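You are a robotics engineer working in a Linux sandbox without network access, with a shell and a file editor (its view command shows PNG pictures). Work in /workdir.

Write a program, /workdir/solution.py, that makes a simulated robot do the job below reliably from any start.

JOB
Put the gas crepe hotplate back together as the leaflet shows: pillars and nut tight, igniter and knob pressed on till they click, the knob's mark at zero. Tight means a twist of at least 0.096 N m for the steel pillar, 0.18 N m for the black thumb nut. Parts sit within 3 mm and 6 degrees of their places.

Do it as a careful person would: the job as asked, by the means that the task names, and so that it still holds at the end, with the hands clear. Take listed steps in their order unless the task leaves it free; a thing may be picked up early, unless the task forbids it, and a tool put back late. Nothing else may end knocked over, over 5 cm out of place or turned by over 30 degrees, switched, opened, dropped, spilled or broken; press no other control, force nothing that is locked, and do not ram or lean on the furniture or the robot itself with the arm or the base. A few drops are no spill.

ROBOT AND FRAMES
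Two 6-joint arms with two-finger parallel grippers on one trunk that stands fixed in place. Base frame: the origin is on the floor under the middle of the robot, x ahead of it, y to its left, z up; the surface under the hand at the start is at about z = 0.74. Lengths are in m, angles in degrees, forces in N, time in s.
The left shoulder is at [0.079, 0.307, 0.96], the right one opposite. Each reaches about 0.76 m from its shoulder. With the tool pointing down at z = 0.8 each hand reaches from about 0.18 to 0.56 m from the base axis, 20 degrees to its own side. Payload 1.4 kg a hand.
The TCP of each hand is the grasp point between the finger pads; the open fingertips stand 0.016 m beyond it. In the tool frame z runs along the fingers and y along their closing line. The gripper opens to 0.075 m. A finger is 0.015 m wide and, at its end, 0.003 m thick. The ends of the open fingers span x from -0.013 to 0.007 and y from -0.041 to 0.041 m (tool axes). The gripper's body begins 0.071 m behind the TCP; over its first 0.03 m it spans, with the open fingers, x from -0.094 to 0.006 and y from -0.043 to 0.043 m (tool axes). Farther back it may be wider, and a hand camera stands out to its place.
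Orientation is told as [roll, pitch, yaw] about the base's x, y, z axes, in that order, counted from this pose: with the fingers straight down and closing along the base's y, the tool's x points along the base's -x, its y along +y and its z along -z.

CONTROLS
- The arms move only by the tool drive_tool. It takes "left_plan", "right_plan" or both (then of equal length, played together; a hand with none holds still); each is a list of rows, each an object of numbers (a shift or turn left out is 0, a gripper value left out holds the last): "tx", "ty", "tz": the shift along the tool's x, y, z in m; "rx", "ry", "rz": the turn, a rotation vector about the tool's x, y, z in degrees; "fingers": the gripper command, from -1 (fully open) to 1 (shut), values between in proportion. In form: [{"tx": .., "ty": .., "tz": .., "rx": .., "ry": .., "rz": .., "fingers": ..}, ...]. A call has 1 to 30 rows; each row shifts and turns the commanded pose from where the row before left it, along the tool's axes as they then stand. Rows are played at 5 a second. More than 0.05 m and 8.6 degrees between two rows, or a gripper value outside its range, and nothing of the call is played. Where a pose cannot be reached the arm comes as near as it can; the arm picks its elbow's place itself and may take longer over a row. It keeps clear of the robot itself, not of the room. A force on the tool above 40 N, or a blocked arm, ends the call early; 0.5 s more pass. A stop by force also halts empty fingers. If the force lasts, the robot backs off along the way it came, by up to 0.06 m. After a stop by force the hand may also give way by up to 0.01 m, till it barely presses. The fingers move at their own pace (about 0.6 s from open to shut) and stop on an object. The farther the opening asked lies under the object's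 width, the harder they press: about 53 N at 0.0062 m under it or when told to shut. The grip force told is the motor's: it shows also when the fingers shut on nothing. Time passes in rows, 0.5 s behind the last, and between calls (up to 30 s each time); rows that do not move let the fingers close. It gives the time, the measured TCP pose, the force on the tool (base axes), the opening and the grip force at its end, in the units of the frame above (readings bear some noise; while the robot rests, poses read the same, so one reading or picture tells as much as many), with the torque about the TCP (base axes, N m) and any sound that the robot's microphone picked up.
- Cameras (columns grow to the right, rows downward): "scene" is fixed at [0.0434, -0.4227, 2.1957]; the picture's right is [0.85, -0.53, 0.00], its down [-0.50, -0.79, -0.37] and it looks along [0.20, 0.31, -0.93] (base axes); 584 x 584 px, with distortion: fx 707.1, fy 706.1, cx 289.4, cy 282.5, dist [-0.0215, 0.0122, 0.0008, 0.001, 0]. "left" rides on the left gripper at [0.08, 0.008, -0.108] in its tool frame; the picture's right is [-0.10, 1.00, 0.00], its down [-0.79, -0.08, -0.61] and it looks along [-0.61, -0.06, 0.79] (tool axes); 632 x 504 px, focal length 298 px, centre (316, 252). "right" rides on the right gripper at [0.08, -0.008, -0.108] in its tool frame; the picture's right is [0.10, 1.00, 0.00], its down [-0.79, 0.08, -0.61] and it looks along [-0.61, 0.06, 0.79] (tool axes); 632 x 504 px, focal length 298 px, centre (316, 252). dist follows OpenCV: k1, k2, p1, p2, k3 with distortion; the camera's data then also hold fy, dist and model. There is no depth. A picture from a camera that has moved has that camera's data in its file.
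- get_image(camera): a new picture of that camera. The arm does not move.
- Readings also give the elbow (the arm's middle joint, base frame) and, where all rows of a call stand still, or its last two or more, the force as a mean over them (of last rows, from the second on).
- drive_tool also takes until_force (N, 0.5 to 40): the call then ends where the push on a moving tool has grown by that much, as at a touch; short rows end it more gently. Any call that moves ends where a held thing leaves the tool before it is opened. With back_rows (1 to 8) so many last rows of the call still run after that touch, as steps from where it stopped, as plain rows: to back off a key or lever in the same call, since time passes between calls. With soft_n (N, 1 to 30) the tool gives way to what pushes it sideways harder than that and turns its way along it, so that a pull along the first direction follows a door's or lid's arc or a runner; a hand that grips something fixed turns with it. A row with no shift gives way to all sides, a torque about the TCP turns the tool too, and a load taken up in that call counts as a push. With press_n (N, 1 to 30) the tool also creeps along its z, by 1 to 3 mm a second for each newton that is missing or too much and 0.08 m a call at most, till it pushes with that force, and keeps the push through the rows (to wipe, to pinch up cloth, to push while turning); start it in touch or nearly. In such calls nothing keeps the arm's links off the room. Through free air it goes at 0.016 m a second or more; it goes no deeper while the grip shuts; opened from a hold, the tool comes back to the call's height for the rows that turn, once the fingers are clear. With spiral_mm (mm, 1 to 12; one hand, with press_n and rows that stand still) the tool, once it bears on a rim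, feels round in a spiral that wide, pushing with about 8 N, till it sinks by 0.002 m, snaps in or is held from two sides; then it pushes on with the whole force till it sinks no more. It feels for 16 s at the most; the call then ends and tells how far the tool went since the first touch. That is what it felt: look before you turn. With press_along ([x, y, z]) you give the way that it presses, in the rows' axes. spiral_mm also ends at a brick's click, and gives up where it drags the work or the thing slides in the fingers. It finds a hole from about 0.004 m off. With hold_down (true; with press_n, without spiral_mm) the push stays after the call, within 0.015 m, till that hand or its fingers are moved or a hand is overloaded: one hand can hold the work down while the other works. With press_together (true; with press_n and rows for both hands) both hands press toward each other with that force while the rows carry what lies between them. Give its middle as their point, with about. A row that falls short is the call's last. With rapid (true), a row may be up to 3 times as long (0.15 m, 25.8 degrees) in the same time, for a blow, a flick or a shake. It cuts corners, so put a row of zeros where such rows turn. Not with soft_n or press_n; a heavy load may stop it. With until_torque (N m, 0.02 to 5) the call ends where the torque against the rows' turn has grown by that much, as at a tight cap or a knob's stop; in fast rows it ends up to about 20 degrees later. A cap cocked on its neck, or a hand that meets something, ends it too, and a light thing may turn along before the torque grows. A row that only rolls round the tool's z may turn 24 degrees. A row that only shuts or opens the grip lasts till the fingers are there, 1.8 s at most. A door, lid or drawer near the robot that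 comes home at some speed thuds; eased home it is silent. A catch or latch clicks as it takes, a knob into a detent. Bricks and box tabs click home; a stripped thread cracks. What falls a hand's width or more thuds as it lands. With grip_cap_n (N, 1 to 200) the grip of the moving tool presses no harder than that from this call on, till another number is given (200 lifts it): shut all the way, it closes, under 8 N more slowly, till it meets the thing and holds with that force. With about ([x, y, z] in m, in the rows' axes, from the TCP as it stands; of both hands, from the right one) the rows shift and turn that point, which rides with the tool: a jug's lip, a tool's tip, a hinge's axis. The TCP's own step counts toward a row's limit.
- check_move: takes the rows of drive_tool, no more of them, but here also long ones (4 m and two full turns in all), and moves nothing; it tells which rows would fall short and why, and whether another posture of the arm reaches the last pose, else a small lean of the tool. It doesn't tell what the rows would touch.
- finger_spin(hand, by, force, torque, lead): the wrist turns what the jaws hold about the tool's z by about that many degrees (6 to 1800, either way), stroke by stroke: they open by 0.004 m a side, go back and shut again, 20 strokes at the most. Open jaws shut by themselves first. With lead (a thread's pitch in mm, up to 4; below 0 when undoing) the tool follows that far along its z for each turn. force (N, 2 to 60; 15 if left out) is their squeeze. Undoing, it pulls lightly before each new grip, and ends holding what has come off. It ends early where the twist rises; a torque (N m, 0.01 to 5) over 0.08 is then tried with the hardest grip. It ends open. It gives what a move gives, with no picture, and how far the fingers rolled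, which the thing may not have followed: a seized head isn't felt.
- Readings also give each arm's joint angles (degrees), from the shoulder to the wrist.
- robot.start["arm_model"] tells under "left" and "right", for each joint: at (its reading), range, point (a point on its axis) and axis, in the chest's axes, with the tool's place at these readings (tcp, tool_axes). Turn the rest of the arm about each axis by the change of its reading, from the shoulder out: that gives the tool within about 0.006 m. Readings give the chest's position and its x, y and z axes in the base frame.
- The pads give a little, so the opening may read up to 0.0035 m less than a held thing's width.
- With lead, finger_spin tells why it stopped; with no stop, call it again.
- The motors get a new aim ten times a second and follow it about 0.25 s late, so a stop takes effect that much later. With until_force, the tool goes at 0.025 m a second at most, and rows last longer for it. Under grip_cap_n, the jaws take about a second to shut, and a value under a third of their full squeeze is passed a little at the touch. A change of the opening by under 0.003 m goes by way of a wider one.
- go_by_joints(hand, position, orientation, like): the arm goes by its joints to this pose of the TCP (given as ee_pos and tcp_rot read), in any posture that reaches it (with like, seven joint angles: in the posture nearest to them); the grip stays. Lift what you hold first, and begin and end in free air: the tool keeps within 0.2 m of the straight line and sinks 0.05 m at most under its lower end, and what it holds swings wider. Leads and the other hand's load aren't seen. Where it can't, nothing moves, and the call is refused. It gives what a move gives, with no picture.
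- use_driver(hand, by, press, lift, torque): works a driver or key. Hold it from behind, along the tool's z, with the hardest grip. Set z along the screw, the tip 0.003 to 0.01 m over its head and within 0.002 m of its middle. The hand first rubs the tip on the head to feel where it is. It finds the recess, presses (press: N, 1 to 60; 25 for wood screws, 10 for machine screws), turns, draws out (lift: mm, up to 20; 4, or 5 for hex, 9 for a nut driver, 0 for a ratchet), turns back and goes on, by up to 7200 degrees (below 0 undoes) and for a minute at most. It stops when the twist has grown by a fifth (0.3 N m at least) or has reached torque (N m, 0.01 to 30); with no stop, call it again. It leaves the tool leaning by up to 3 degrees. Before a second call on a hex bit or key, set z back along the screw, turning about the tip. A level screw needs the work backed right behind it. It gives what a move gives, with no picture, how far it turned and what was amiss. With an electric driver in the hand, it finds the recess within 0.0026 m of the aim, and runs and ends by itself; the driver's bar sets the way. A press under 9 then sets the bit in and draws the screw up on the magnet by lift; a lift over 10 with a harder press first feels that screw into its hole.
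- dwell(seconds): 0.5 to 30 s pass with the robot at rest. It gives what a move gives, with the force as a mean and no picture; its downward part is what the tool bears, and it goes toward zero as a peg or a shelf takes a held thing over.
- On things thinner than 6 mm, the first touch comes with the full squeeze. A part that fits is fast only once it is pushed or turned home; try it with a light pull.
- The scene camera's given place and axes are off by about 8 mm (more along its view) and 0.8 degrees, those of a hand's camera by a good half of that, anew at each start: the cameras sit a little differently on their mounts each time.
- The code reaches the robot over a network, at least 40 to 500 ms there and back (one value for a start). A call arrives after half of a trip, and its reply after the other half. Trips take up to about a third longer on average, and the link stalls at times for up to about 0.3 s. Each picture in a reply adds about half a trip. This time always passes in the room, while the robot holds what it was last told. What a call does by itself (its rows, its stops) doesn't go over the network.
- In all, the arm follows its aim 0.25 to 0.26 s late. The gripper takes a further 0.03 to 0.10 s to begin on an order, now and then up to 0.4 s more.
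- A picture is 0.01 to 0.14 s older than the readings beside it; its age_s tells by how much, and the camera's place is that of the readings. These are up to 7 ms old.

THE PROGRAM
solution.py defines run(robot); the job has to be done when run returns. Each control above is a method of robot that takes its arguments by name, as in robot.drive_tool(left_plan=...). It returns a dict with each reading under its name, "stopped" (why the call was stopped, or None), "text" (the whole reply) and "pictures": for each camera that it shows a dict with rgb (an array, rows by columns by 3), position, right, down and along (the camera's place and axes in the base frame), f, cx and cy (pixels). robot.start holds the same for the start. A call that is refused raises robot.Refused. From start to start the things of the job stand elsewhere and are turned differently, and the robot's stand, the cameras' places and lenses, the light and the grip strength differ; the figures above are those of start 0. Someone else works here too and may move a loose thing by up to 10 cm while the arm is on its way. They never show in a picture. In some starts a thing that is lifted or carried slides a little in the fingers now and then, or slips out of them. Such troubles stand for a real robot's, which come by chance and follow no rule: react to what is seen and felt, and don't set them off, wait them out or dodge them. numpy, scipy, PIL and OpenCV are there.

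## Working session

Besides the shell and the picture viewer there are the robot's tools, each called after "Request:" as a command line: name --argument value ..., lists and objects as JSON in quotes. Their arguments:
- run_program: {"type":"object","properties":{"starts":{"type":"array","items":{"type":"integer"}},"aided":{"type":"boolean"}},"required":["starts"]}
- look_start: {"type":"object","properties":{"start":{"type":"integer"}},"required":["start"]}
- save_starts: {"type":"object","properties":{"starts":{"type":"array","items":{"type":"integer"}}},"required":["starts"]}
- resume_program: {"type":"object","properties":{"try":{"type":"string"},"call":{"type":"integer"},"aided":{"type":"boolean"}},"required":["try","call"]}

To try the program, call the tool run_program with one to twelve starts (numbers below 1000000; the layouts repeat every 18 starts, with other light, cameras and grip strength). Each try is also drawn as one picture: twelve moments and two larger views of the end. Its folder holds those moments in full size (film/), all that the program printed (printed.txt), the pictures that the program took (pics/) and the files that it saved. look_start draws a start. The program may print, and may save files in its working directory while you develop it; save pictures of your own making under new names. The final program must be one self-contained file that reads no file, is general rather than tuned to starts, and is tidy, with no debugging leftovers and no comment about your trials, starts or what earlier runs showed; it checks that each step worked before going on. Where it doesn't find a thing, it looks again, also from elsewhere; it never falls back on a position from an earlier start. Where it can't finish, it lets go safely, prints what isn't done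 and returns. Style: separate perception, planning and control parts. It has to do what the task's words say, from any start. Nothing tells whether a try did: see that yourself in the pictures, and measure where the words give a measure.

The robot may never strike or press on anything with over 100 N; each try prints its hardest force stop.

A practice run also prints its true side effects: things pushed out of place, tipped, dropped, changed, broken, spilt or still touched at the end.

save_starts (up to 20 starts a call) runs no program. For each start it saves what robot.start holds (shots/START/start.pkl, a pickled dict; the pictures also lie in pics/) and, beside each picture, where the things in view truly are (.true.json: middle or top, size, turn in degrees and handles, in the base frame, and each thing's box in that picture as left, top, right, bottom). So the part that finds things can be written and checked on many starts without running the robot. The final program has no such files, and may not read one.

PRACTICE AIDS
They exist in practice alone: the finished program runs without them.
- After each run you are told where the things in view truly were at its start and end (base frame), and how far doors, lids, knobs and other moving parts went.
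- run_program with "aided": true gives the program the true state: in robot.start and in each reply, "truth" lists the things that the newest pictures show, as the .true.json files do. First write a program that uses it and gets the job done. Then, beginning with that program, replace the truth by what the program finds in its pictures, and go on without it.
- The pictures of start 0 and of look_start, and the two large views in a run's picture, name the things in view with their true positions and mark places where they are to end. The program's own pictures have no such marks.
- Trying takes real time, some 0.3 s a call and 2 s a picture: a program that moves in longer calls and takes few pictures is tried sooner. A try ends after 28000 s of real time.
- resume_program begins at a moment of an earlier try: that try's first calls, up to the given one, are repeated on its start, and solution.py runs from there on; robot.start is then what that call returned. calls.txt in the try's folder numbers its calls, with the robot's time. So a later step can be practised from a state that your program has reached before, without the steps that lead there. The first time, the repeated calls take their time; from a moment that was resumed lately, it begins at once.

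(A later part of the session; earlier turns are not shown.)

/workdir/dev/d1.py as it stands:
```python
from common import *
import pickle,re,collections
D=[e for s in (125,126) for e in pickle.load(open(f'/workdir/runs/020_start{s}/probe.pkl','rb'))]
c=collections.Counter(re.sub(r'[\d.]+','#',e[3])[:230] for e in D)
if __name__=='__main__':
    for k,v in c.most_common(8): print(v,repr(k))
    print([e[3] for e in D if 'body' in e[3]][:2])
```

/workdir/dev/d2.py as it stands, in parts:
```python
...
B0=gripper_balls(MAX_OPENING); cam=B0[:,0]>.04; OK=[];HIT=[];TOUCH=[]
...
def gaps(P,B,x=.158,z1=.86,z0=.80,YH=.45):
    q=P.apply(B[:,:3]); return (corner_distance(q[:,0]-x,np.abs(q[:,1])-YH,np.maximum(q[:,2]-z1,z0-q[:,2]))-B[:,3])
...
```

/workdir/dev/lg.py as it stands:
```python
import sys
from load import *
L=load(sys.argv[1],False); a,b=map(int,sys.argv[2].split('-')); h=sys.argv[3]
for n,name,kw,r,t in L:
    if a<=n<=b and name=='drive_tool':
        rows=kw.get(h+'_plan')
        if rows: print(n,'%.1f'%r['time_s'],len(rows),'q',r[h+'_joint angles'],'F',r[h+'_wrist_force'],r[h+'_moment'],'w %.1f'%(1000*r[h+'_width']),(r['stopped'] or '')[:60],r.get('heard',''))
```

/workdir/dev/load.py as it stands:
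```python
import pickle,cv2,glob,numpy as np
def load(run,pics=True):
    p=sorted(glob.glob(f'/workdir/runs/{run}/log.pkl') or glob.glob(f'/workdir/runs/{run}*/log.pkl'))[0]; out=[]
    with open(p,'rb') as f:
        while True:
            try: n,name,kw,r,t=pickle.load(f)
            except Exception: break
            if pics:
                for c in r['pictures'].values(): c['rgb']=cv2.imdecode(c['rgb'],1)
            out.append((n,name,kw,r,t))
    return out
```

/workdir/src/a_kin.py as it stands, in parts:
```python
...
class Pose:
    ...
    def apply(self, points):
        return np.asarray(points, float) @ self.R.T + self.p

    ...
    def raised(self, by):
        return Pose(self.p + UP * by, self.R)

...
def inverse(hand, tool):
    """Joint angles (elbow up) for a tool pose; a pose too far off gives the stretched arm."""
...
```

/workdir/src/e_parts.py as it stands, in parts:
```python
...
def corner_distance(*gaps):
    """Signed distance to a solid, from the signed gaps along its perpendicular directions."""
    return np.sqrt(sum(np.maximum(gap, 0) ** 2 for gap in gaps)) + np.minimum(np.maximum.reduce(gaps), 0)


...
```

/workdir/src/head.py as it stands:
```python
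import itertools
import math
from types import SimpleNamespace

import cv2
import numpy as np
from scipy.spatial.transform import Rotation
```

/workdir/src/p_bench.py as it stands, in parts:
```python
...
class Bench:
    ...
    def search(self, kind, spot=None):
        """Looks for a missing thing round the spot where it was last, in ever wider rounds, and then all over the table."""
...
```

```bash
cd /workdir/dev; cat > d4.py <<'EOF'
from d2 import *
def g2(h,P,B,r,top,cx=.06):
    q=P.apply(B[:,:3]); return (corner_distance(np.hypot(q[:,0]-cx,np.abs(q[:,1])-.3)-r,q[:,2]-top)-B[:,3]).min()
T=[(h,P) for h,P in TOUCH if gaps(P,B0).min()>.012]; print(len(T))
for r in (.045,.06,.075):
  for top in (1.0,1.04):
    t=np.array([g2(h,P,B0,r,top) for h,P in T]); a=np.array([min(g2(h,P.raised(z),B0,r,top) for z in np.arange(0,1.02-P.p[2],.02)) for h,P in OK])
    print(r,top,'touch',np.percentile(t,[0,10,25,50,75,90,100]).round(3),'ok',np.percentile(a,[0,1,3,5,10]).round(3))
for h,P in T:
    g=g2(h,P,B0,.06,1.02)
    if g>.012: print(h,P.p,'%.3f %.3f'%(g,gaps(P,B0).min()),inverse(h,P).round(0),B0[np.argmin(gaps(P,B0))]*1000)
EOF
python3 d4.py | head -40; python3 lg.py 019_start113 1152-1161 right | cut -c1-130;python3 lg.py 019_start113 1152-1161 left | cut -c1-130; grep -c "would meet" ../runs/019_start11[34]/calls.txt; python3 - <<'EOF'
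from load import *
import re,collections
for s in ('019_start113','019_start114','019_start121','018_start107','018_start96'):
    c=collections.defaultdict(list)
    for n,name,kw,r,t in load(s,False):
        for k,v in r.items():
            if 'out of reach' in k: c[k[:5]+re.search(r'\(row \d+: (.*?);',v)[1]].append((n,max(float(x) for x in re.findall(r'short by ([\d.]+)',v))))
    print(s,{k:(len(v),[x for x in v if x[0]<500][:8]) for k,v in c.items()})
EOF
```

```text
46
0.045 1.0 touch [-0.011  0.003  0.01   0.019  0.099  0.18   0.228] ok [0.005 0.025 0.036 0.044 0.059]
0.045 1.04 touch [-0.034 -0.016 -0.01   0.013  0.099  0.18   0.228] ok [-0.011  0.019  0.032  0.039  0.058]
0.06 1.0 touch [-0.013 -0.003  0.002  0.01   0.084  0.165  0.213] ok [-0.002  0.011  0.021  0.03   0.045]
0.06 1.04 touch [-0.034 -0.027 -0.018 -0.001  0.084  0.165  0.213] ok [-0.024  0.005  0.017  0.024  0.043]
0.075 1.0 touch [-0.024 -0.014 -0.007  0.006  0.069  0.15   0.198] ok [-0.017 -0.004  0.008  0.016  0.031]
0.075 1.04 touch [-0.046 -0.035 -0.025 -0.014  0.069  0.15   0.198] ok [-0.035 -0.008  0.004  0.01   0.029]
left [0.2573 0.0536 0.8092] 0.191 0.018 [ 59.  23. 119.  39.  90. -79.] [-53.3 -49.  -64.   11.5]
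left [ 0.1263 -0.0776  0.9513] 0.111 0.076 [ 93.  15.  99.  53. 133.  71.] [ 3.86 39.   16.    1.5 ]
left [0.2339 0.0334 0.8161] 0.178 0.012 [  65.   19.  122.   39.   90. -102.] [-53.3 -49.  -64.   11.5]
left [0.2671 0.0468 0.8277] 0.171 0.019 [  65.   17.  126.   33.  103. -105.] [-76. -25. -89.  18.]
left [0.2477 0.1194 0.8144] 0.135 0.014 [ 54.  11. 133.  36.  90. -82.] [-53.3 -49.  -64.   11.5]
right [ 0.2499 -0.017   0.8109] 0.192 0.024 [  63.   23.  118.   39.   90. -111.] [-76.  25. -89.  18.]
left [0.2565 0.2086 0.83  ] 0.093 0.021 [ 46.   6. 139.  40. 103. -69.] [-53.3 -49.  -64.   11.5]
left [0.2585 0.0185 0.8118] 0.213 0.022 [ 63.  26. 114.  40.  92. -92.] [-53.3 -49.  -64.   11.5]
left [0.2372 0.0924 0.808 ] 0.125 0.017 [  56.   11.  134.   36.   86. -115.] [-53.3 -49.  -64.   11.5]
left [0.2444 0.2706 0.8358] 0.056 0.014 [ 36.  -5. 149.  39. 105. -77.] [-44.74 -47.   -48.     9.5 ]
left [0.2619 0.1632 0.8356] 0.120 0.020 [ 55.  12. 132.  42. 106. -70.] [-53.3 -49.  -64.   11.5]
left [0.2435 0.1395 0.818 ] 0.118 0.012 [ 52.   7. 137.  36.  90. -85.] [-44.74 -47.   -48.     9.5 ]
left [ 0.248  -0.0382  0.827 ] 0.158 0.019 [  72.   28.  108.   41.  100. -106.] [-53.3 -49.  -64.   11.5]
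right [ 0.1628 -0.3453  0.9557] 0.022 0.078 [-24. -35. 133.  73.  90.   2.] [  3.86 -39.    16.     1.5 ]
1159 3200.8 21 q [47.0, 66.3, 0.0, 65.8, 86.5, 76.9, 28.9] F [2.3, 0.8, -0.3] [-0.05, 0.01, 0.03] w 75.1 stopped in row 2 (right h
1160 3202.3 1 q [47.0, 66.3, 0.0, 65.8, 86.5, 76.8, 29.0] F [-1.5, -2.4, 0.6] [0.0, -0.02, 0.11] w 75.1  
1161 3204.1 1 q [47.0, 66.3, 0.0, 65.8, 86.6, 76.8, 29.0] F [-2.4, -1.3, 0.5] [0.01, -0.04, 0.08] w 75.1  
1152 3178.4 16 q [-25.0, -20.3, 0.0, 111.0, 87.4, 91.6, -25.5] F [-0.8, -0.4, -3.0] [0.03, -0.07, 0.03] w 38.0  
1153 3183.5 27 q [31.1, 24.0, 0.0, 85.6, 68.4, 92.1, -62.1] F [1.1, 1.6, 2.0] [-0.28, 0.03, -0.04] w 38.0  
1155 3188.3 10 q [26.6, 22.6, 0.0, 86.8, 68.8, 92.2, -58.1] F [-0.5, -0.6, -0.6] [0.0, -0.04, -0.04] w 38.0  
1156 3190.4 1 q [26.5, 22.5, 0.0, 86.9, 68.7, 92.2, -58.0] F [1.0, -1.4, 0.7] [0.02, 0.01, -0.03] w 39.7  
1157 3194.2 12 q [21.8, 19.9, 0.0, 76.3, 81.2, 92.3, -54.1] F [-1.2, 0.4, -1.2] [0.0, -0.05, 0.0] w 39.7  
1158 3199.0 16 q [-47.6, -4.1, 0.0, 107.5, 75.4, 92.3, -3.4] F [-1.4, -1.5, -2.6] [0.02, -0.06, -0.08] w 39.7  
../runs/019_start113/calls.txt:0
../runs/019_start114/calls.txt:0
019_start113 {"rightthe arm would meet the robot's body": (14, [(53, 0.003), (75, 0.03)]), 'rightjoint 4 at its end (1 is at the shoulder)': (35, []), "left the arm would meet the robot's body": (11, []), 'left joint 4 at its end (1 is at the shoulder)': (15, []), 'left joint 6 at its end (1 is at the shoulder)': (2, []), 'left the arm would meet the other arm': (41, [])}
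019_start114 {'left joint 4 at its end (1 is at the shoulder)': (4, [(89, 0.006), (93, 0.011), (136, 0.006), (301, 0.003)]), "left the arm would meet the robot's body": (116, [])}
019_start121 {'rightjoint 4 at its end (1 is at the shoulder)': (2, [(219, 0.02)]), "rightthe arm can't take that pose from this posture": (1, [(497, 0.008)])}
018_start107 {}
018_start96 {'left joint 4 at its end (1 is at the shoulder)': (1, [(80, 0.028)])}
```

```bash
cd /workdir; ls; wc -l src/*.py dev/*.py; cat dev/build.py
```

```text
dev
pics
runs
shots
solution.py
src
start0
view
   201 src/a_kin.py
   251 src/b_vision.py
   112 src/c_shapes.py
   177 src/d_calib.py
   228 src/e_parts.py
   272 src/f_find.py
     8 src/head.py
   126 src/k_space.py
   273 src/l_plan.py
   151 src/m_motion.py
   189 src/p_bench.py
   324 src/q_hand.py
   126 src/r_job.py
     3 dev/build.py
    42 dev/common.py
     7 dev/d1.py
    19 dev/d2.py
    22 dev/d3.py
    11 dev/d4.py
    34 dev/data.py
   203 dev/e1.py
    47 dev/e2.py
   189 dev/e3.py
     5 dev/ed.py
    23 dev/ex1.py
    22 dev/ex2.py
    37 dev/ex3.py
    30 dev/exA.py
    22 dev/exB.py
    26 dev/exC.py
     6 dev/exD.py
    33 dev/exE.py
    17 dev/exF.py
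    53 dev/exlib.py
    19 dev/fing.py
    48 dev/fing2.py
    49 dev/fit1.py
    21 dev/g1.py
    46 dev/g2.py
    49 dev/g3.py
    15 dev/g4.py
    14 dev/g5.py
     3 dev/g6.py
    29 dev/geo0.py
    10 dev/geo1.py
    72 dev/geo2.py
    43 dev/geo3.py
    28 dev/geo4.py
    16 dev/geo5.py
    34 dev/geo6.py
    30 dev/geo7.py
    65 dev/geo8.py
    17 dev/geo9.py
     9 dev/k1.py
    10 dev/k2.py
    35 dev/kin.py
    21 dev/kin0.py
    13 dev/lay.py
    12 dev/layouts.py
     7 dev/lg.py
    11 dev/load.py
     1 dev/mode.py
    14 dev/p1.py
    15 dev/p10.py
    54 dev/p11.py
    13 dev/p12.py
    17 dev/p13.py
    31 dev/p14.py
    10 dev/p15.py
    26 dev/p16.py
    24 dev/p17.py
     3 dev/p2.py
    15 dev/p3.py
     8 dev/p4.py
    10 dev/p5.py
    24 dev/p6.py
    15 dev/p7.py
    31 dev/p8.py
    15 dev/p9.py
    26 dev/pnp0.py
    52 dev/pnp1.py
    13 dev/pv.py
    12 dev/q1.py
    20 dev/q2.py
    15 dev/q3.py
    11 dev/q4.py
     6 dev/r1.py
    10 dev/r2.py
    11 dev/r3.py
    34 dev/rec.py
    22 dev/replay.py
    17 dev/s1.py
    17 dev/t1.py
    18 dev/t2.py
    12 dev/t3.py
    33 dev/t4.py
    17 dev/t5.py
    11 dev/t6.py
    17 dev/t7.py
     4 dev/t8.py
    14 dev/t_cal.py
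     4 dev/v1.py
     7 dev/v2.py
     4 dev/v3.py
    14 dev/w1.py
  4762 total
import sys,glob
parts=['/workdir/src/head.py']+sorted(glob.glob('/workdir/src/[a-y]_*.py'))+['/workdir/dev/'+a for a in sys.argv[1:]]
open('/workdir/solution.py','w').write('\n\n'.join(open(p).read().strip('\n')+'\n' for p in parts))
```

```bash
cd /workdir; cat src/head.py src/a_kin.py src/k_space.py
```

```text
import itertools
import math
from types import SimpleNamespace

import cv2
import numpy as np
from scipy.spatial.transform import Rotation

# ======================================================================================
# Geometry and kinematics
# ======================================================================================

UP = np.array([0.0, 0.0, 1.0])
TOOL_DOWN = np.diag([-1.0, 1.0, -1.0])
HANDS = ("left", "right")
SIDE = {"left": 1.0, "right": -1.0}
OTHER = {"left": "right", "right": "left"}
JOINT_RANGE = np.array([[-148, 173], [-88, 118], [2, 175], [-88, 88], [2, 178], [-118, 118]], float)
UPPER_ARM = 0.264
FOREARM = np.array([0.245, 0.0, 0.06])
FOREARM_LENGTH = float(np.linalg.norm(FOREARM))
FOREARM_BEND = math.degrees(math.atan2(FOREARM[2], FOREARM[0]))
WRIST_LINK = 0.074
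WRIST_TO_TCP = np.array([0.044, 0.0, 0.1664])
MAX_OPENING = 0.075


def rot_x(deg):
    c, s = math.cos(math.radians(deg)), math.sin(math.radians(deg))
    return np.array([[1, 0, 0], [0, c, -s], [0, s, c]])


def rot_y(deg):
    c, s = math.cos(math.radians(deg)), math.sin(math.radians(deg))
    return np.array([[c, 0, s], [0, 1, 0], [-s, 0, c]])


def rot_z(deg):
    c, s = math.cos(math.radians(deg)), math.sin(math.radians(deg))
    return np.array([[c, -s, 0], [s, c, 0], [0, 0, 1]])


def rot_vec(deg):
    """Rotation matrix of a rotation vector given in degrees."""
    return cv2.Rodrigues(np.radians(np.asarray(deg, float)))[0]


def vec_of(R):
    """Rotation vector, in degrees, of a rotation matrix."""
    return np.degrees(Rotation.from_matrix(R).as_rotvec())


def unit(v):
    v = np.asarray(v, float)
    return v / np.maximum(np.linalg.norm(v, axis=-1, keepdims=True), 1e-12)


def length(v):
    return float(np.linalg.norm(v))


def wrap(deg, period=360.0):
    return (deg + period / 2) % period - period / 2


def heading(v):
    return math.degrees(math.atan2(v[1], v[0]))


def bearing(deg):
    return np.array([math.cos(math.radians(deg)), math.sin(math.radians(deg)), 0.0])


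def angle_between(a, b):
    return math.degrees(math.acos(float(np.clip(unit(a) @ unit(b), -1, 1))))


def turn_onto(a, b):
    """The smallest rotation that takes direction a to direction b."""
    return rot_vec(unit(np.cross(a, b)) * angle_between(a, b))


class Pose:
    """A rigid transform: position p and axes R."""

    def __init__(self, p=(0.0, 0.0, 0.0), R=None):
        self.p = np.array(p, float)
        self.R = np.eye(3) if R is None else np.array(R, float)

    def __matmul__(self, other):
        return Pose(self.p + self.R @ other.p, self.R @ other.R)

    def inv(self):
        return Pose(-self.R.T @ self.p, self.R.T)

    def apply(self, points):
        return np.asarray(points, float) @ self.R.T + self.p

    def shifted(self, by):
        return Pose(self.p + by, self.R)

    def raised(self, by):
        return Pose(self.p + UP * by, self.R)

    def turned(self, R, about):
        return Pose(about + R @ (self.p - about), R @ self.R)

    def nudged(self, x):
        """Shifted by x[:3] (mm) and turned by x[3:] (degrees), both in the parent's axes."""
        return Pose(self.p + np.asarray(x[:3]) / 1000, rot_vec(x[3:6]) @ self.R)

    def minus(self, other):
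        """The nudge that leads from other to this pose."""
        return np.r_[(self.p - other.p) * 1000, vec_of(self.R @ other.R.T)]

    def blend(self, other, t):
        return self.nudged(other.minus(self) * t)

    @property
    def yaw(self):
        return heading(self.R[:, 0])

    @property
    def tilt(self):
        return angle_between(self.R[:, 2], UP)


def arm_base(hand):
    return np.array([0.06, 0.3 * SIDE[hand], 0.96])


def nearest_hand(point):
    return "left" if point[1] > 0 else "right"


def forward(hand, q):
    """The tool's pose for six joint angles."""
    s = SIDE[hand]
    swivel = rot_z(-s * q[0])
    elbow = arm_base(hand) + swivel[:, 0] * 0.02 + swivel @ rot_y(q[1])[:, 2] * UPPER_ARM
    knuckle = elbow + swivel @ rot_y(q[1] + q[2] - 90) @ FOREARM
    pitched = swivel @ rot_y(q[1] + q[2] + q[3] - 180)
    R = pitched @ rot_x(s * (q[4] - 90)) @ rot_z(s * q[5]) @ TOOL_DOWN
    return Pose(knuckle - pitched[:, 2] * WRIST_LINK + R @ WRIST_TO_TCP, R)


def inverse(hand, tool):
    """Joint angles (elbow up) for a tool pose; a pose too far off gives the stretched arm."""
    s = SIDE[hand]
    w = tool.p - tool.R @ WRIST_TO_TCP - arm_base(hand)
    swivel = heading(w)
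    M = rot_z(-swivel) @ tool.R @ TOOL_DOWN
    pitch = math.degrees(math.atan2(M[0, 2], M[2, 2]))
    lean = -math.degrees(math.asin(float(np.clip(M[1, 2], -1, 1))))
    roll = math.degrees(math.atan2(M[1, 0], M[1, 1]))
    ahead = math.hypot(w[0], w[1]) - 0.02 + WRIST_LINK * math.sin(math.radians(pitch))
    above = w[2] + WRIST_LINK * math.cos(math.radians(pitch))
    c = (ahead ** 2 + above ** 2 - UPPER_ARM ** 2 - FOREARM_LENGTH ** 2) / (2 * UPPER_ARM * FOREARM_LENGTH)
    c = min(1.0, max(-1.0, c))
    bend = math.acos(c)
    q2 = math.degrees(math.atan2(ahead, above)
                      - math.atan2(FOREARM_LENGTH * math.sin(bend), UPPER_ARM + FOREARM_LENGTH * c))
    q3 = math.degrees(bend) + FOREARM_BEND
    return np.array([-s * swivel, q2, q3, pitch + 180 - q2 - q3, 90 + s * lean, s * roll])


def joint_margin(q):
    """Degrees left to the nearest joint limit or to the stretched elbow."""
    return float(min((q - JOINT_RANGE[:, 0]).min(), (JOINT_RANGE[:, 1] - q).min(), (q[2] - FOREARM_BEND - 8) / 2))


class Linkage:
    """An arm's true kinematics, between its joint readings and the tool's real pose.

    The errors are six joint offsets, and the shift (mm) and tilt (degrees) of the arm's footing.
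    The drift is what a picture has shown of the remaining error at the present place."""

    TIP = Pose([0.0006, 0.0, 0.0018])

    def __init__(self, hand, errors, drift=Pose()):
        self.hand, self.offsets = hand, errors[:6]
        tilted = Pose().turned(rot_vec([errors[8], errors[9] - 0.8, 0]), arm_base(hand))
        self.footing = drift @ tilted.shifted([0.002 + errors[6] / 1000, errors[7] / 1000, 0])
        self.unfooting, self.untip = self.footing.inv(), self.TIP.inv()

    def deviation(self, q):
        """True minus read angles: the offsets and the sag under the arm's own weight."""
        upper, fore, lean, side, roll = np.radians([q[1], q[1] + q[2] - FOREARM_BEND, 180 - q[1] - q[2] - q[3], q[4] - 90, q[5]])
        wrist = math.sin(lean) - 0.1 * math.cos(lean) * math.cos(roll)
        return self.offsets + [0, 0.2 + 0.34 * (math.sin(upper) + 0.6 * math.sin(fore) + 0.17 * math.sin(lean)), 0.18,
                               0.58 * wrist + 0.15 * math.tanh(12 * wrist), -0.38 * math.cos(lean) * math.sin(side), 0]

    def pose(self, q):
        return self.footing @ forward(self.hand, q + self.deviation(q)) @ self.TIP

    def joints(self, pose):
        q = inverse(self.hand, self.unfooting @ pose @ self.untip)
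        return q - self.deviation(q - self.offsets)


def read_pose(reply, hand):
    roll, pitch, yaw = reply[hand + "_tcp_rot"]
    return Pose(reply[hand + "_ee_pos"], rot_z(yaw) @ rot_y(pitch) @ rot_x(roll) @ TOOL_DOWN)


def tool_axes(yaw, lean=0.0):
    """Axes of a tool whose fingers lean by so many degrees from straight down toward the heading yaw."""
    return rot_z(yaw) @ rot_y(-lean) @ TOOL_DOWN

# ======================================================================================
# Planning: free space, paths and places to look from
# ======================================================================================

FAR = 0.03
SIGHT_LINE = np.array([-math.sin(math.radians(20)), 0.0, math.cos(math.radians(20))])


def finger_balls():
    """Balls (x, y, z, radius) that fill one finger, y counted from its pad."""
    balls = []
    for z, thickness in ((16, 3), (9, 3.6), (1, 4.6), (-9, 6), (-20, 9.5), (-33, 14), (-48, 19), (-64, 23)):
        r = thickness / 2
        front, back = 6 - 0.04 * z - r, -12 - 0.66 * (16 - z) + r
        balls += [(x, r, z, r) for x in np.linspace(back, front, 2 + int((front - back) / max(7, thickness)))]
    return np.array(balls) / 1000


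def hand_balls():
    """Balls that fill the gripper's body, its rail, the camera on its bracket and the wrist."""
    balls = [(x, y, z, 18) for x in (-76, -55, -33, -12) for y in (-25, 0, 25) for z in (-89, -115, -140)]
    balls += [(x, y, -84, 13) for x in (-70, -45, -20, 0) for y in (-52, 52)]
    balls += [(x, y, z, 12) for x, z in ((83, -112), (70, -126)) for y in (-18, -6, 6, 18)]
    balls += [(48, 0, -135, 14), (24, 0, -140, 16), (-44, 0, -170, 40), (-44, 0, -215, 40)]
    return np.array(balls) / 1000


FINGER_BALLS, HAND_BALLS = finger_balls(), hand_balls()


def gripper_balls(opening):
    finger = FINGER_BALLS + [0, opening / 2, 0, 0]
    return np.concatenate([finger, finger * [1, -1, 1, 1], HAND_BALLS])


def load_balls(kind, in_tool):
    """Balls round a held thing, in the tool's frame."""
    if isinstance(kind, Turned):
        points, radius = np.outer(np.linspace(0.005, kind.height - 0.005, 5), UP), kind.radius
    else:
        points, radius = np.array([bearing(a) * r * kind.radius for a in range(0, 360, 12) for r in (0.3, 0.6, 0.95)]), 0.008
    return np.c_[in_tool.apply(points), np.full(len(points), radius)]


class Space:
    """The table and the things on it, as obstacles."""

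    def __init__(self, table, things):
        self.table, self.things = table, list(things)

    def without(self, *things):
        return Space(self.table, [t for t in self.things if t not in things])

    def gaps(self, balls, poses):
        """For each pose, the least gap of these balls to the things, and that to the table."""
        points = np.array([pose.apply(balls[:, :3]) for pose in poses])
        radii = np.broadcast_to(balls[:, 3], points.shape[:2])
        gaps, above = np.full(radii.shape, FAR), points[..., 2] - radii - self.table
        for thing in self.things:
            if thing.pose.tilt < 45:
                near = ((above < thing.pose.p[2] - self.table + thing.kind.height + FAR)
                        & (np.hypot(*np.moveaxis(points[..., :2] - thing.pose.p[:2], -1, 0)) - radii < thing.kind.radius + FAR))
            else:
                near = np.linalg.norm(points - thing.middle, axis=-1) - radii < thing.kind.height + FAR
            if near.any():
                gaps[near] = np.minimum(gaps[near], thing.distance(points[near]) - radii[near])
        return gaps.min(1), above.min(1)

    def clearance(self, balls, poses):
        return float(np.min(self.gaps(balls, poses)))


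def within_reach(linkage, pose):
    """The pose, drawn in toward the shoulder as far as the elbow needs."""
    inward = unit((arm_base(linkage.hand) - pose.p) * [1, 1, 0])
    for _ in range(80):
        if linkage.joints(pose)[2] > FOREARM_BEND + 7:
            break
        pose = pose.shifted(inward * 0.001)
    return pose


def between(linkage, first, last):
    """Poses along the straight way in joint space."""
    a, b = linkage.joints(first), linkage.joints(last)
    count = 2 + int(np.max(np.abs(b - a) * [1, 1, 1, 0.5, 0.5, 0.3]) / 1.5)
    return [linkage.pose(a + (b - a) * t) for t in np.linspace(0, 1, count)]


def column(linkage, pose, height, step=0.025):
    """Poses from this one straight up to a height, as far as the arm allows."""
    rise = height - pose.p[2]
    return [within_reach(linkage, pose.raised(z)) for z in np.linspace(0, rise, 2 + int(rise / step))[1:]] if rise > 0.001 else []


def plan_path(linkage, start, goal, space, balls, margin=0.018):
    """Up, across and down again, at the lowest height that keeps the margin; it halts at the corners."""
    for height in min(start.p[2], goal.p[2]) + np.arange(0, 0.3, 0.015):
        up, down = [start] + column(linkage, start, height), [goal] + column(linkage, goal, height)
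        if space.clearance(balls, between(linkage, up[-1], down[-1])) >= margin:
            break
    return (up[1:] + up[-1:] if len(up) > 1 else []) + (down[-1:] if len(down) > 1 else []) + down[::-1]


def rest_pose(hand):
    yaw = 40 * SIDE[hand]
    return Pose(arm_base(hand) + bearing(yaw) * 0.24 + UP * 0.02, tool_axes(yaw))


def plan_look(linkage, target, distance, space, earlier=(), steep=1.0, floor=0.0, side=None):
    """A tool pose whose camera sees the target from about that distance, unlike the earlier poses, and if it can from a side."""
    hand, balls, options = linkage.hand, gripper_balls(MAX_OPENING), []
    toward, others = heading(target - arm_base(hand)), [linkage.joints(pose) for pose in earlier]
    leans, turns = (range(-20, 45, 10), range(-75, 76, 15)) if side is None else (range(-60, 45, 10), range(-105, 106, 15))
    for scale, lean, turn in itertools.product((1, 1.25, 1.55, 1.9, 2.4, 3.0), leans, turns):
        R = tool_axes(toward + turn, lean)
        pose = Pose(target - R @ (SIGHT_LINE * distance * scale + MOUNT[hand].p), R)
        q = linkage.joints(pose)
        if joint_margin(q) > 5 and pose.p[2] > space.table + floor and length(pose.p[:2]) > 0.24:
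            likeness = max((1 - min(length((q - other) * [1, 1, 1, 1, 1, 0.6]) / 55, 1) for other in others), default=0)
            slant = ((lean + 10) / 50) ** 2 if side is None else (angle_between(-R @ SIGHT_LINE, side) / 30) ** 2
            options.append((2 * math.log(scale) + steep * slant + 0.2 * (turn / 75) ** 2 + 3 * likeness, pose))
    for _, pose in sorted(options, key=lambda option: option[0]):
        if space.clearance(balls, [pose]) > 0.025:
            return pose
    return None
```

```bash
cd /workdir; cat src/b_vision.py src/c_shapes.py
```

```text
# ======================================================================================
# Perception: pictures, outlines and edge fitting
# ======================================================================================

def nearest_rotation(M):
    u, _, vt = np.linalg.svd(M)
    return u @ vt


def stated_mount(hand):
    """The hand camera in its tool frame, as the robot's data state it."""
    s = SIDE[hand]
    axes = np.array([[-0.0975 * s, 0.99525, 0.0], [-0.78715, -0.0771 * s, -0.612], [-0.6091, -0.0597 * s, 0.7909]])
    return Pose([0.0798, 0.00783 * s, -0.10836 + 0.00023 * s], nearest_rotation(axes.T))


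MOUNT = {hand: stated_mount(hand) for hand in HANDS}

# Pictures are held as brightness, red minus blue, and red minus green. An edge style is a
# weight for each of these, and whether the weighted value must fall from inside to outside.
CHANNELS = np.array([[1 / 3, 1 / 3, 1 / 3], [1, 0, -1], [1, -1, 0]], np.float32)
ANY_EDGE = (1.0, 0.8, 0.8, 0)
HUE_EDGE = (0.25, 1.0, 1.0, 0)
BRIGHT_EDGE = (1.0, 0.0, 0.0, 1)
DARK_EDGE = (-1.0, 0.0, 0.0, 1)
BRASS_EDGE = (-0.3, 1.0, 0.0, 1)
RED_EDGE = (-0.3, 0.0, 1.0, 1)
BLUE_EDGE = (0.0, -1.0, 0.0, 1)
BLUE_HOLE = (0.0, 1.0, 0.0, 1)
GREY_EDGE = (0.0, -1.0, -0.5, 1)


class View:
    """One hand-camera picture with the joint readings at which it was taken."""

    def __init__(self, picture, hand, opening):
        self.hand, self.opening = hand, opening
        self.rgb = np.asarray(picture["rgb"], np.float32)
        self.height, self.width = self.rgb.shape[:2]
        self.f, self.centre = float(picture["f"]), np.array([picture["cx"], picture["cy"]], float) - 0.5
        self.image = cv2.GaussianBlur(self.rgb @ CHANNELS.T, (0, 0), 0.7)
        axes = nearest_rotation(np.array([picture["right"], picture["down"], picture["along"]], float).T)
        self.camera = Pose(picture["position"], axes)
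        self.q = inverse(hand, self.camera @ MOUNT[hand].inv())
        self.clear = np.ones((self.height, self.width), np.uint8)
        self.blurred = {}

    def smooth(self, width):
        if width <= 1.5:
            return self.image
        if width not in self.blurred:
            self.blurred[width] = cv2.GaussianBlur(self.image, (0, 0), width / 3)
        return self.blurred[width]

    def pixels(self, points):
        """Pixels of points given in the camera's axes."""
        return points[..., :2] / np.maximum(points[..., 2:], 0.01) * self.f + self.centre

    def project(self, points):
        return self.pixels((np.asarray(points, float) - self.camera.p) @ self.camera.R)

    def rays(self, uv):
        xy = (np.asarray(uv, float) - self.centre) / self.f
        return np.concatenate([xy, np.ones_like(xy[..., :1])], -1) @ self.camera.R.T

    def on_level(self, uv, z):
        """Where the rays through these pixels meet the level plane at height z."""
        d = self.rays(uv)
        return self.camera.p + d * ((z - self.camera.p[2]) / np.minimum(d[..., 2:], -1e-3))

    def shows(self, uv):
        u, v = np.rint(uv[..., 0]).astype(int), np.rint(uv[..., 1]).astype(int)
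        inside = (u > 1) & (v > 1) & (u < self.width - 2) & (v < self.height - 2)
        return inside & (self.clear[np.clip(v, 0, self.height - 1), np.clip(u, 0, self.width - 1)] > 0)

    def sample(self, uv, image=None):
        flat = np.ascontiguousarray(uv, np.float32).reshape(-1, 2)
        count = len(flat)
        flat = np.pad(flat, ((0, -count % 1024 if count else 1024), (0, 0))).reshape(-1, 1024, 2)
        image = self.image if image is None else image
        values = cv2.remap(image, flat, None, cv2.INTER_LINEAR, borderMode=cv2.BORDER_REPLICATE)
        return values.reshape(-1, *image.shape[2:])[:count].reshape(uv.shape[:-1] + image.shape[2:])

    def cover(self, points, margin=2):
        """Marks the hull of these points (camera axes) as hidden."""
        hull = cv2.convexHull(np.rint(np.clip(self.pixels(points), -3000, 3000)).astype(np.int32))
        cv2.fillConvexPoly(self.clear, hull, 0)
        cv2.polylines(self.clear, [hull], True, 0, 2 * margin + 1)


class Outline:
    """Edge samples of a shape: points, tangents, outward directions and edge styles."""

    def __init__(self, points, tangents, outward, style):
        self.points = np.asarray(points, float).reshape(-1, 3)
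        self.tangents = np.broadcast_to(tangents, self.points.shape)
        self.outward = np.broadcast_to(outward, self.points.shape)
        self.style = np.broadcast_to(np.asarray(style, np.float32), (len(self.points), 4))

    def __add__(self, other):
        return Outline(*(np.concatenate(pair) for pair in zip(self.fields(), other.fields())))

    def __len__(self):
        return len(self.points)

    def fields(self):
        return self.points, self.tangents, self.outward, self.style

    def where(self, keep):
        return Outline(*(field[keep] for field in self.fields()))

    def moved(self, pose):
        return Outline(pose.apply(self.points), self.tangents @ pose.R.T, self.outward @ pose.R.T, self.style)


def joined(outlines):
    return Outline(*(np.concatenate(fields) for fields in zip(*(o.fields() for o in outlines))))


def circle(radius, z, style, count, start=0.0, end=360.0, centre=(0.0, 0.0)):
    a = np.radians(start + (end - start) * (np.arange(count) + 0.5) / count)
    radial = np.stack([np.cos(a), np.sin(a), 0 * a], 1)
    return Outline(radial * radius + [centre[0], centre[1], z], np.cross(UP, radial), radial, style)


def segment(a, b, outward, style, count):
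    a, b = np.asarray(a, float), np.asarray(b, float)
    t = (np.arange(count)[:, None] + 0.5) / count
    return Outline(a + (b - a) * t, unit(b - a), outward, style)


def polygon(corners, z, style, count):
    """A level polygon, its corners listed counter-clockwise."""
    corners = np.c_[corners, np.full(len(corners), z)]
    return joined([segment(a, b, np.cross(b - a, UP), style, count)
                   for a, b in zip(corners, np.roll(corners, -1, 0))])


def facing_arc(eye, radius, centre=(0.0, 0.0)):
    """Heading and half width of the side of an upright cylinder that the eye sees."""
    d = eye[:2] - np.asarray(centre)
    return heading(d), math.degrees(math.acos(min(1.0, radius / max(length(d), 1e-6))))


def flanks(eye, radius, low, high, style, count, centre=(0.0, 0.0)):
    """The two straight silhouette lines of an upright cylinder."""
    toward, half = facing_arc(eye, radius, centre)
    lines = []
    for n in (bearing(toward - half), bearing(toward + half)):
        foot = n * radius + [centre[0], centre[1], 0]
        lines.append(segment(foot + UP * low, foot + UP * high, n, style, count))
    return joined(lines)


def rod(eye, a, b, radius, style, count):
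    """The two silhouette lines of a thin round rod from a to b."""
    a, b = np.asarray(a, float), np.asarray(b, float)
    n = unit(np.cross(b - a, eye - a))
    return joined([segment(a + n * s * radius, b + n * s * radius, n * s, style, count) for s in (-1, 1)])


def edge_normals(view, outline):
    """Pixels and outward picture normals of an outline given in the camera's axes."""
    uv = view.pixels(outline.points)
    along = unit(view.pixels(outline.points + outline.tangents * 1e-4) - uv)
    normal = along[..., ::-1] * [1, -1]
    out = view.pixels(outline.points + unit(outline.outward) * 1e-4) - uv
    return uv, normal * np.where((normal * out).sum(-1, keepdims=True) < 0, -1, 1)


def edge_strength(step, style):
    """Strength of colour steps (inside minus outside) for each sample's style."""
    weighted = step * style[..., :3]
    return np.where(style[..., 3] > 0, np.maximum(weighted.sum(-1), 0), np.sqrt((weighted ** 2).sum(-1)))


class Edges:
    """Edges found in a view beside the samples of an outline."""

    def __init__(self, view, outline, to_camera, reach):
        seen = outline.moved(to_camera)
        uv, normal = edge_normals(view, seen)
        keep = view.shows(uv) & (seen.points[:, 2] > 0.02)
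        uv, normal, style = uv[keep], normal[keep], outline.style[keep]
        steps = np.arange(-reach - 1, reach + 1.01, 0.5)
        line = uv[:, None] + normal[:, None] * steps[:, None]
        side = (normal[:, ::-1] * [1, -1])[:, None] * 1.2
        profile = (view.sample(line) + view.sample(line + side) + view.sample(line - side)) / 3
        strength = edge_strength(profile[:, :-2] - profile[:, 2:], style[:, None]) * view.shows(line[:, 1:-1])
        inner = strength[:, 1:-1]
        peaks = inner * (inner >= strength[:, :-2]) * (inner >= strength[:, 2:])
        best = np.argmax(peaks * np.exp(-0.7 * (steps[2:-2] / reach) ** 2), 1)
        rows = np.arange(len(uv))
        before, at, after = (strength[rows, best + k] for k in range(3))
        offset = steps[2:-2][best] + 0.25 * np.clip((before - after) / np.minimum(before - 2 * at + after, -1e-6), -1, 1)
        self.view, self.kept = view, keep
        self.points, self.normal = outline.points[keep], normal
        self.found = uv + normal * offset[:, None]
        self.weight = np.clip((peaks[rows, best] - 1.5) / 5.0, 0, 1)

    def misses(self, to_camera):
        return ((self.view.pixels(to_camera.apply(self.points)) - self.found) * self.normal).sum(1)

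    def support(self, to_camera, within=1.0):
        """How many samples lie on a clear edge."""
        return float((self.weight * (np.abs(self.misses(to_camera)) < within)).sum())


def fit_edges(sights, x, mean, spread, reaches, noise=0.6):
    """Fits parameters x so that outlines lie on the edges of their views.

    A sight is (view, outline for an eye, camera-from-shape pose for parameters). The prior is
    mean and spread. Returns the parameters, the information of the edges alone, and the number
    of samples that agree and that were in sight."""
    x, spread = np.array(x, float), np.asarray(spread, float)
    prior = np.diag(1 / spread ** 2)
    for reach in reaches:
        found = [(Edges(view, outline(place(x).inv().p), place(x), reach), place) for view, outline, place in sights]
        weight = np.concatenate([edges.weight for edges, _ in found])

        def misses(at):
            return np.concatenate([edges.misses(place(at)) for edges, place in found])

        r = misses(x)
        J = np.stack([(misses(x + step) - r) / 0.01 for step in np.eye(len(x)) * 0.01], 1)
        dx = np.zeros(len(x))
        for scale in np.geomspace(reach / 1.5, max(reach / 6, 0.45), 6):
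            w = weight / (1 + ((r + J @ dx) / scale) ** 2) ** 2 / max(noise, scale) ** 2
            information = J.T @ (J * w[:, None])
            dx = -np.linalg.solve(information + prior, J.T @ (w * r) + prior @ (x - mean))
        x = x + dx
    agree = sum(edges.support(place(x)) for edges, place in found)
    return x, information, agree, len(weight)


def edge_score(view, uv, normal, style, width, full):
    """For each sample, 0 to 1: is there an edge within about width pixels? NaN where hidden."""
    image = view.smooth(width)
    step = view.sample(uv - normal * width, image) - view.sample(uv + normal * width, image)
    return np.where(view.shows(uv), np.minimum(edge_strength(step, style) / full, 1), np.nan)


def placement_scores(view, outline, poses, width, unseen=0.3, full=14.0):
    """Mean edge score of an outline at each of many camera-from-shape poses."""
    R, p = np.array([pose.R for pose in poses]), np.array([pose.p for pose in poses])
    seen = SimpleNamespace(points=outline.points @ R.transpose(0, 2, 1) + p[:, None],
                           tangents=outline.tangents @ R.transpose(0, 2, 1),
                           outward=outline.outward @ R.transpose(0, 2, 1))
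    uv, normal = edge_normals(view, seen)
    return np.nan_to_num(edge_score(view, uv, normal, outline.style, width, full), nan=unseen).mean(1)

# ======================================================================================
# Perception: the shapes of the gripper and of the hotplate's body
# ======================================================================================

# The body's frame stands on the table under the centre post; its x points away from the red box.
PAN_RADIUS, PAN_WALL, PAN_FLOOR, PAN_RIM = 0.116, 0.1102, 0.040, 0.070
STUD_CIRCLE, STUD_TOP, PIN_TOP = 0.097, 0.050, 0.052
STUD_HEADINGS, PIN_HEADING = (0, 120, 240), 180
HEX_TOP, POST_TOP = 0.080, 0.094
BOX_FRONT, BOX_HALF_WIDTH, BOX_TOP = 0.1779, 0.036, 0.040
SPINDLE, SPINDLE_TOP = (-0.150, 0.0), 0.0535
YELLOW_ON_RED = (0.0, 1.0, -1.0, 1)


def finger_outline(opening):
    """Silhouette of both fingers in the tool frame."""
    heights = np.array([10, 0, -10, -20, -35, -50]) / 1000
    thickness = np.array([3.47, 4.74, 6.04, 9.45, 14.75, 19.92]) / 1000
    parts = []
    for s in (-1, 1):
        y = s * (opening / 2 + 0.00108)
        parts.append(segment((-0.0221, y, 0.0013), (-0.0472, y, -0.0377), (0, -s, 0), ANY_EDGE, 14))
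        outer = np.c_[0.0057 - 0.057 * heights, y + s * thickness, heights - 0.0027]
        parts += [segment(a, b, (0, s, 0), ANY_EDGE, 4) for a, b in zip(outer, outer[1:])]
        parts.append(segment((0.0027, y + s * 0.0006, 0.0193), (0.0027, y + s * 0.0014, 0.0193),
                             UP, (-1, -0.5, 0, 1), 2))
    return joined(parts)


def cover_gripper(view, mount, margin=3):
    to_camera = mount.inv()
    for s in (-1, 1):
        y = view.opening / 2
        tip = [(0.003, 0, 0.02), (0.003, 0.004, 0.02), (-0.012, 0, 0.016)]
        waist = [(0.007, 0.0075, -0.013), (0.007, 0, -0.013), (-0.033, 0, -0.013)]
        root = [(0.009, 0.022, -0.053), (0.011, 0.023, -0.075), (0.011, 0, -0.075), (-0.07, 0, -0.07)]
        for piece in (tip + waist, waist + root):
            view.cover(to_camera.apply([(x, s * (y + d), z) for x, d, z in piece]), margin)
    view.cover(to_camera.apply(list(itertools.product((0.013, -0.09), (-0.066, 0.066), (-0.066, -0.12)))), margin)


def pan_hides(points, eye):
    """Which points (body frame) the pan's wall hides from the eye."""
    t = (PAN_RIM - points[:, 2]) / np.maximum(eye[2] - points[:, 2], 1e-3)
    crossing = np.linalg.norm((points + (eye - points) * t[:, None])[:, :2], axis=1)
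    inside = np.linalg.norm(points[:, :2], axis=1) < PAN_RADIUS - 0.001
    return (points[:, 2] < PAN_RIM - 0.001) & np.where(inside, crossing > PAN_WALL, crossing < PAN_RADIUS + 0.003)


def rim_outline():
    return circle(PAN_RADIUS, PAN_RIM, HUE_EDGE, 120)


def pan_outline(eye, bare):
    """The round features of the body; the post and the floor's edge only while the pan is bare."""
    parts, toward = [rim_outline()], heading(eye)
    if bare:
        parts.append(circle(PAN_WALL, 0.0404, BRIGHT_EDGE, 24, toward + 125, toward + 235))
        if length(eye[:2]) > 0.03:
            parts += [flanks(eye, 0.006, 0.043, 0.058, BRASS_EDGE, 5), flanks(eye, 0.0027, 0.087, 0.092, BRASS_EDGE, 2),
                      circle(0.006, 0.0404, BRASS_EDGE, 5, toward - 60, toward + 60),
                      circle(0.0024, 0.0938, BRASS_EDGE, 4, toward + 120, toward + 240)]
    outline = joined(parts)
    return outline.where(~pan_hides(outline.points, eye))


def box_outline(eye):
    """The red box with its white marks and the knob's spindle."""
    ring = circle(1.0, 0.0, BRIGHT_EDGE, 10)
    oval = [0.0047, 0.0033, 1.0]
    parts = [polygon([(-0.1567, -0.0273), (-0.1505, -0.0323), (-0.1367, -0.0273), (-0.1505, -0.0223)], BOX_TOP, BRIGHT_EDGE, 3),
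             polygon([(-0.1553, 0.0272), (-0.1512, 0.0242), (-0.1436, 0.0272), (-0.1512, 0.0302)], BOX_TOP, BRIGHT_EDGE, 2),
             Outline(ring.points * oval + [-0.1736, 0, BOX_TOP], unit(ring.tangents * oval), ring.outward, BRIGHT_EDGE)]
    if eye[0] > -BOX_FRONT:
        parts.append(segment((-BOX_FRONT, -0.032, BOX_TOP), (-BOX_FRONT, 0.032, BOX_TOP), (-1, 0, 0), RED_EDGE, 12))
    for s in (-1, 1):
        if eye[1] * s < BOX_HALF_WIDTH - 0.005:
            y = s * BOX_HALF_WIDTH
            parts.append(segment((-0.174, y, BOX_TOP), (-0.13, y, BOX_TOP), (0, s, 0), RED_EDGE, 10))
    toward = heading(eye[:2] - SPINDLE)
    parts += [flanks(eye, 0.0033, 0.047, 0.052, YELLOW_ON_RED, 2, SPINDLE),
              circle(0.0033, SPINDLE_TOP, YELLOW_ON_RED, 5, toward + 110, toward + 250, SPINDLE)]
    outline = joined(parts)
    return outline.where(~pan_hides(outline.points, eye))


def red_patches(view, table):
    """Middles of the patches of the box's red in this view, at the height of the box."""
    r, g, b = np.moveaxis(cv2.GaussianBlur(view.rgb, (0, 0), 1.5) + 4, -1, 0)
    red = ((r > 1.55 * g) & (r - g > 18) & (g - b < 0.3 * (r - g)) & (view.clear > 0)).astype(np.uint8)
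    count, labels = cv2.connectedComponents(cv2.morphologyEx(red, cv2.MORPH_OPEN, np.ones((5, 5), np.uint8)))
    for label in range(1, count):
        v, u = np.nonzero(labels == label)
        spots = view.on_level(np.c_[u, v], table + 0.03)
        depth = (spots - view.camera.p) @ view.camera.R[:, 2]
        if ((depth / view.f) ** 2).sum() > 0.0012 and depth.max() < 0.9:
            yield np.median(spots, 0)


def find_body(views, table):
    """A rough pose of the body: a red patch with the pan's rim beside it. None if there is none."""
    best, best_score = None, 0.4
    for view in views:
        for patch in red_patches(view, table):
            poses = [Pose([*(patch + bearing(yaw) * away + bearing(yaw + 90) * aside)[:2], table], rot_z(yaw))
                     for yaw in range(-40, 41, 10) for away in np.arange(0.12, 0.175, 0.006) for aside in np.arange(-0.015, 0.016, 0.006)]
            rim = circle(PAN_RADIUS, PAN_RIM, GREY_EDGE, 60)
            scores = placement_scores(view, rim, [view.camera.inv() @ pose for pose in poses], 4)
            if scores.max() > best_score:
                centre = poses[int(np.argmax(scores))].p
                best, best_score = Pose(centre, rot_z(heading(centre - patch))), scores.max()
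    return best
```

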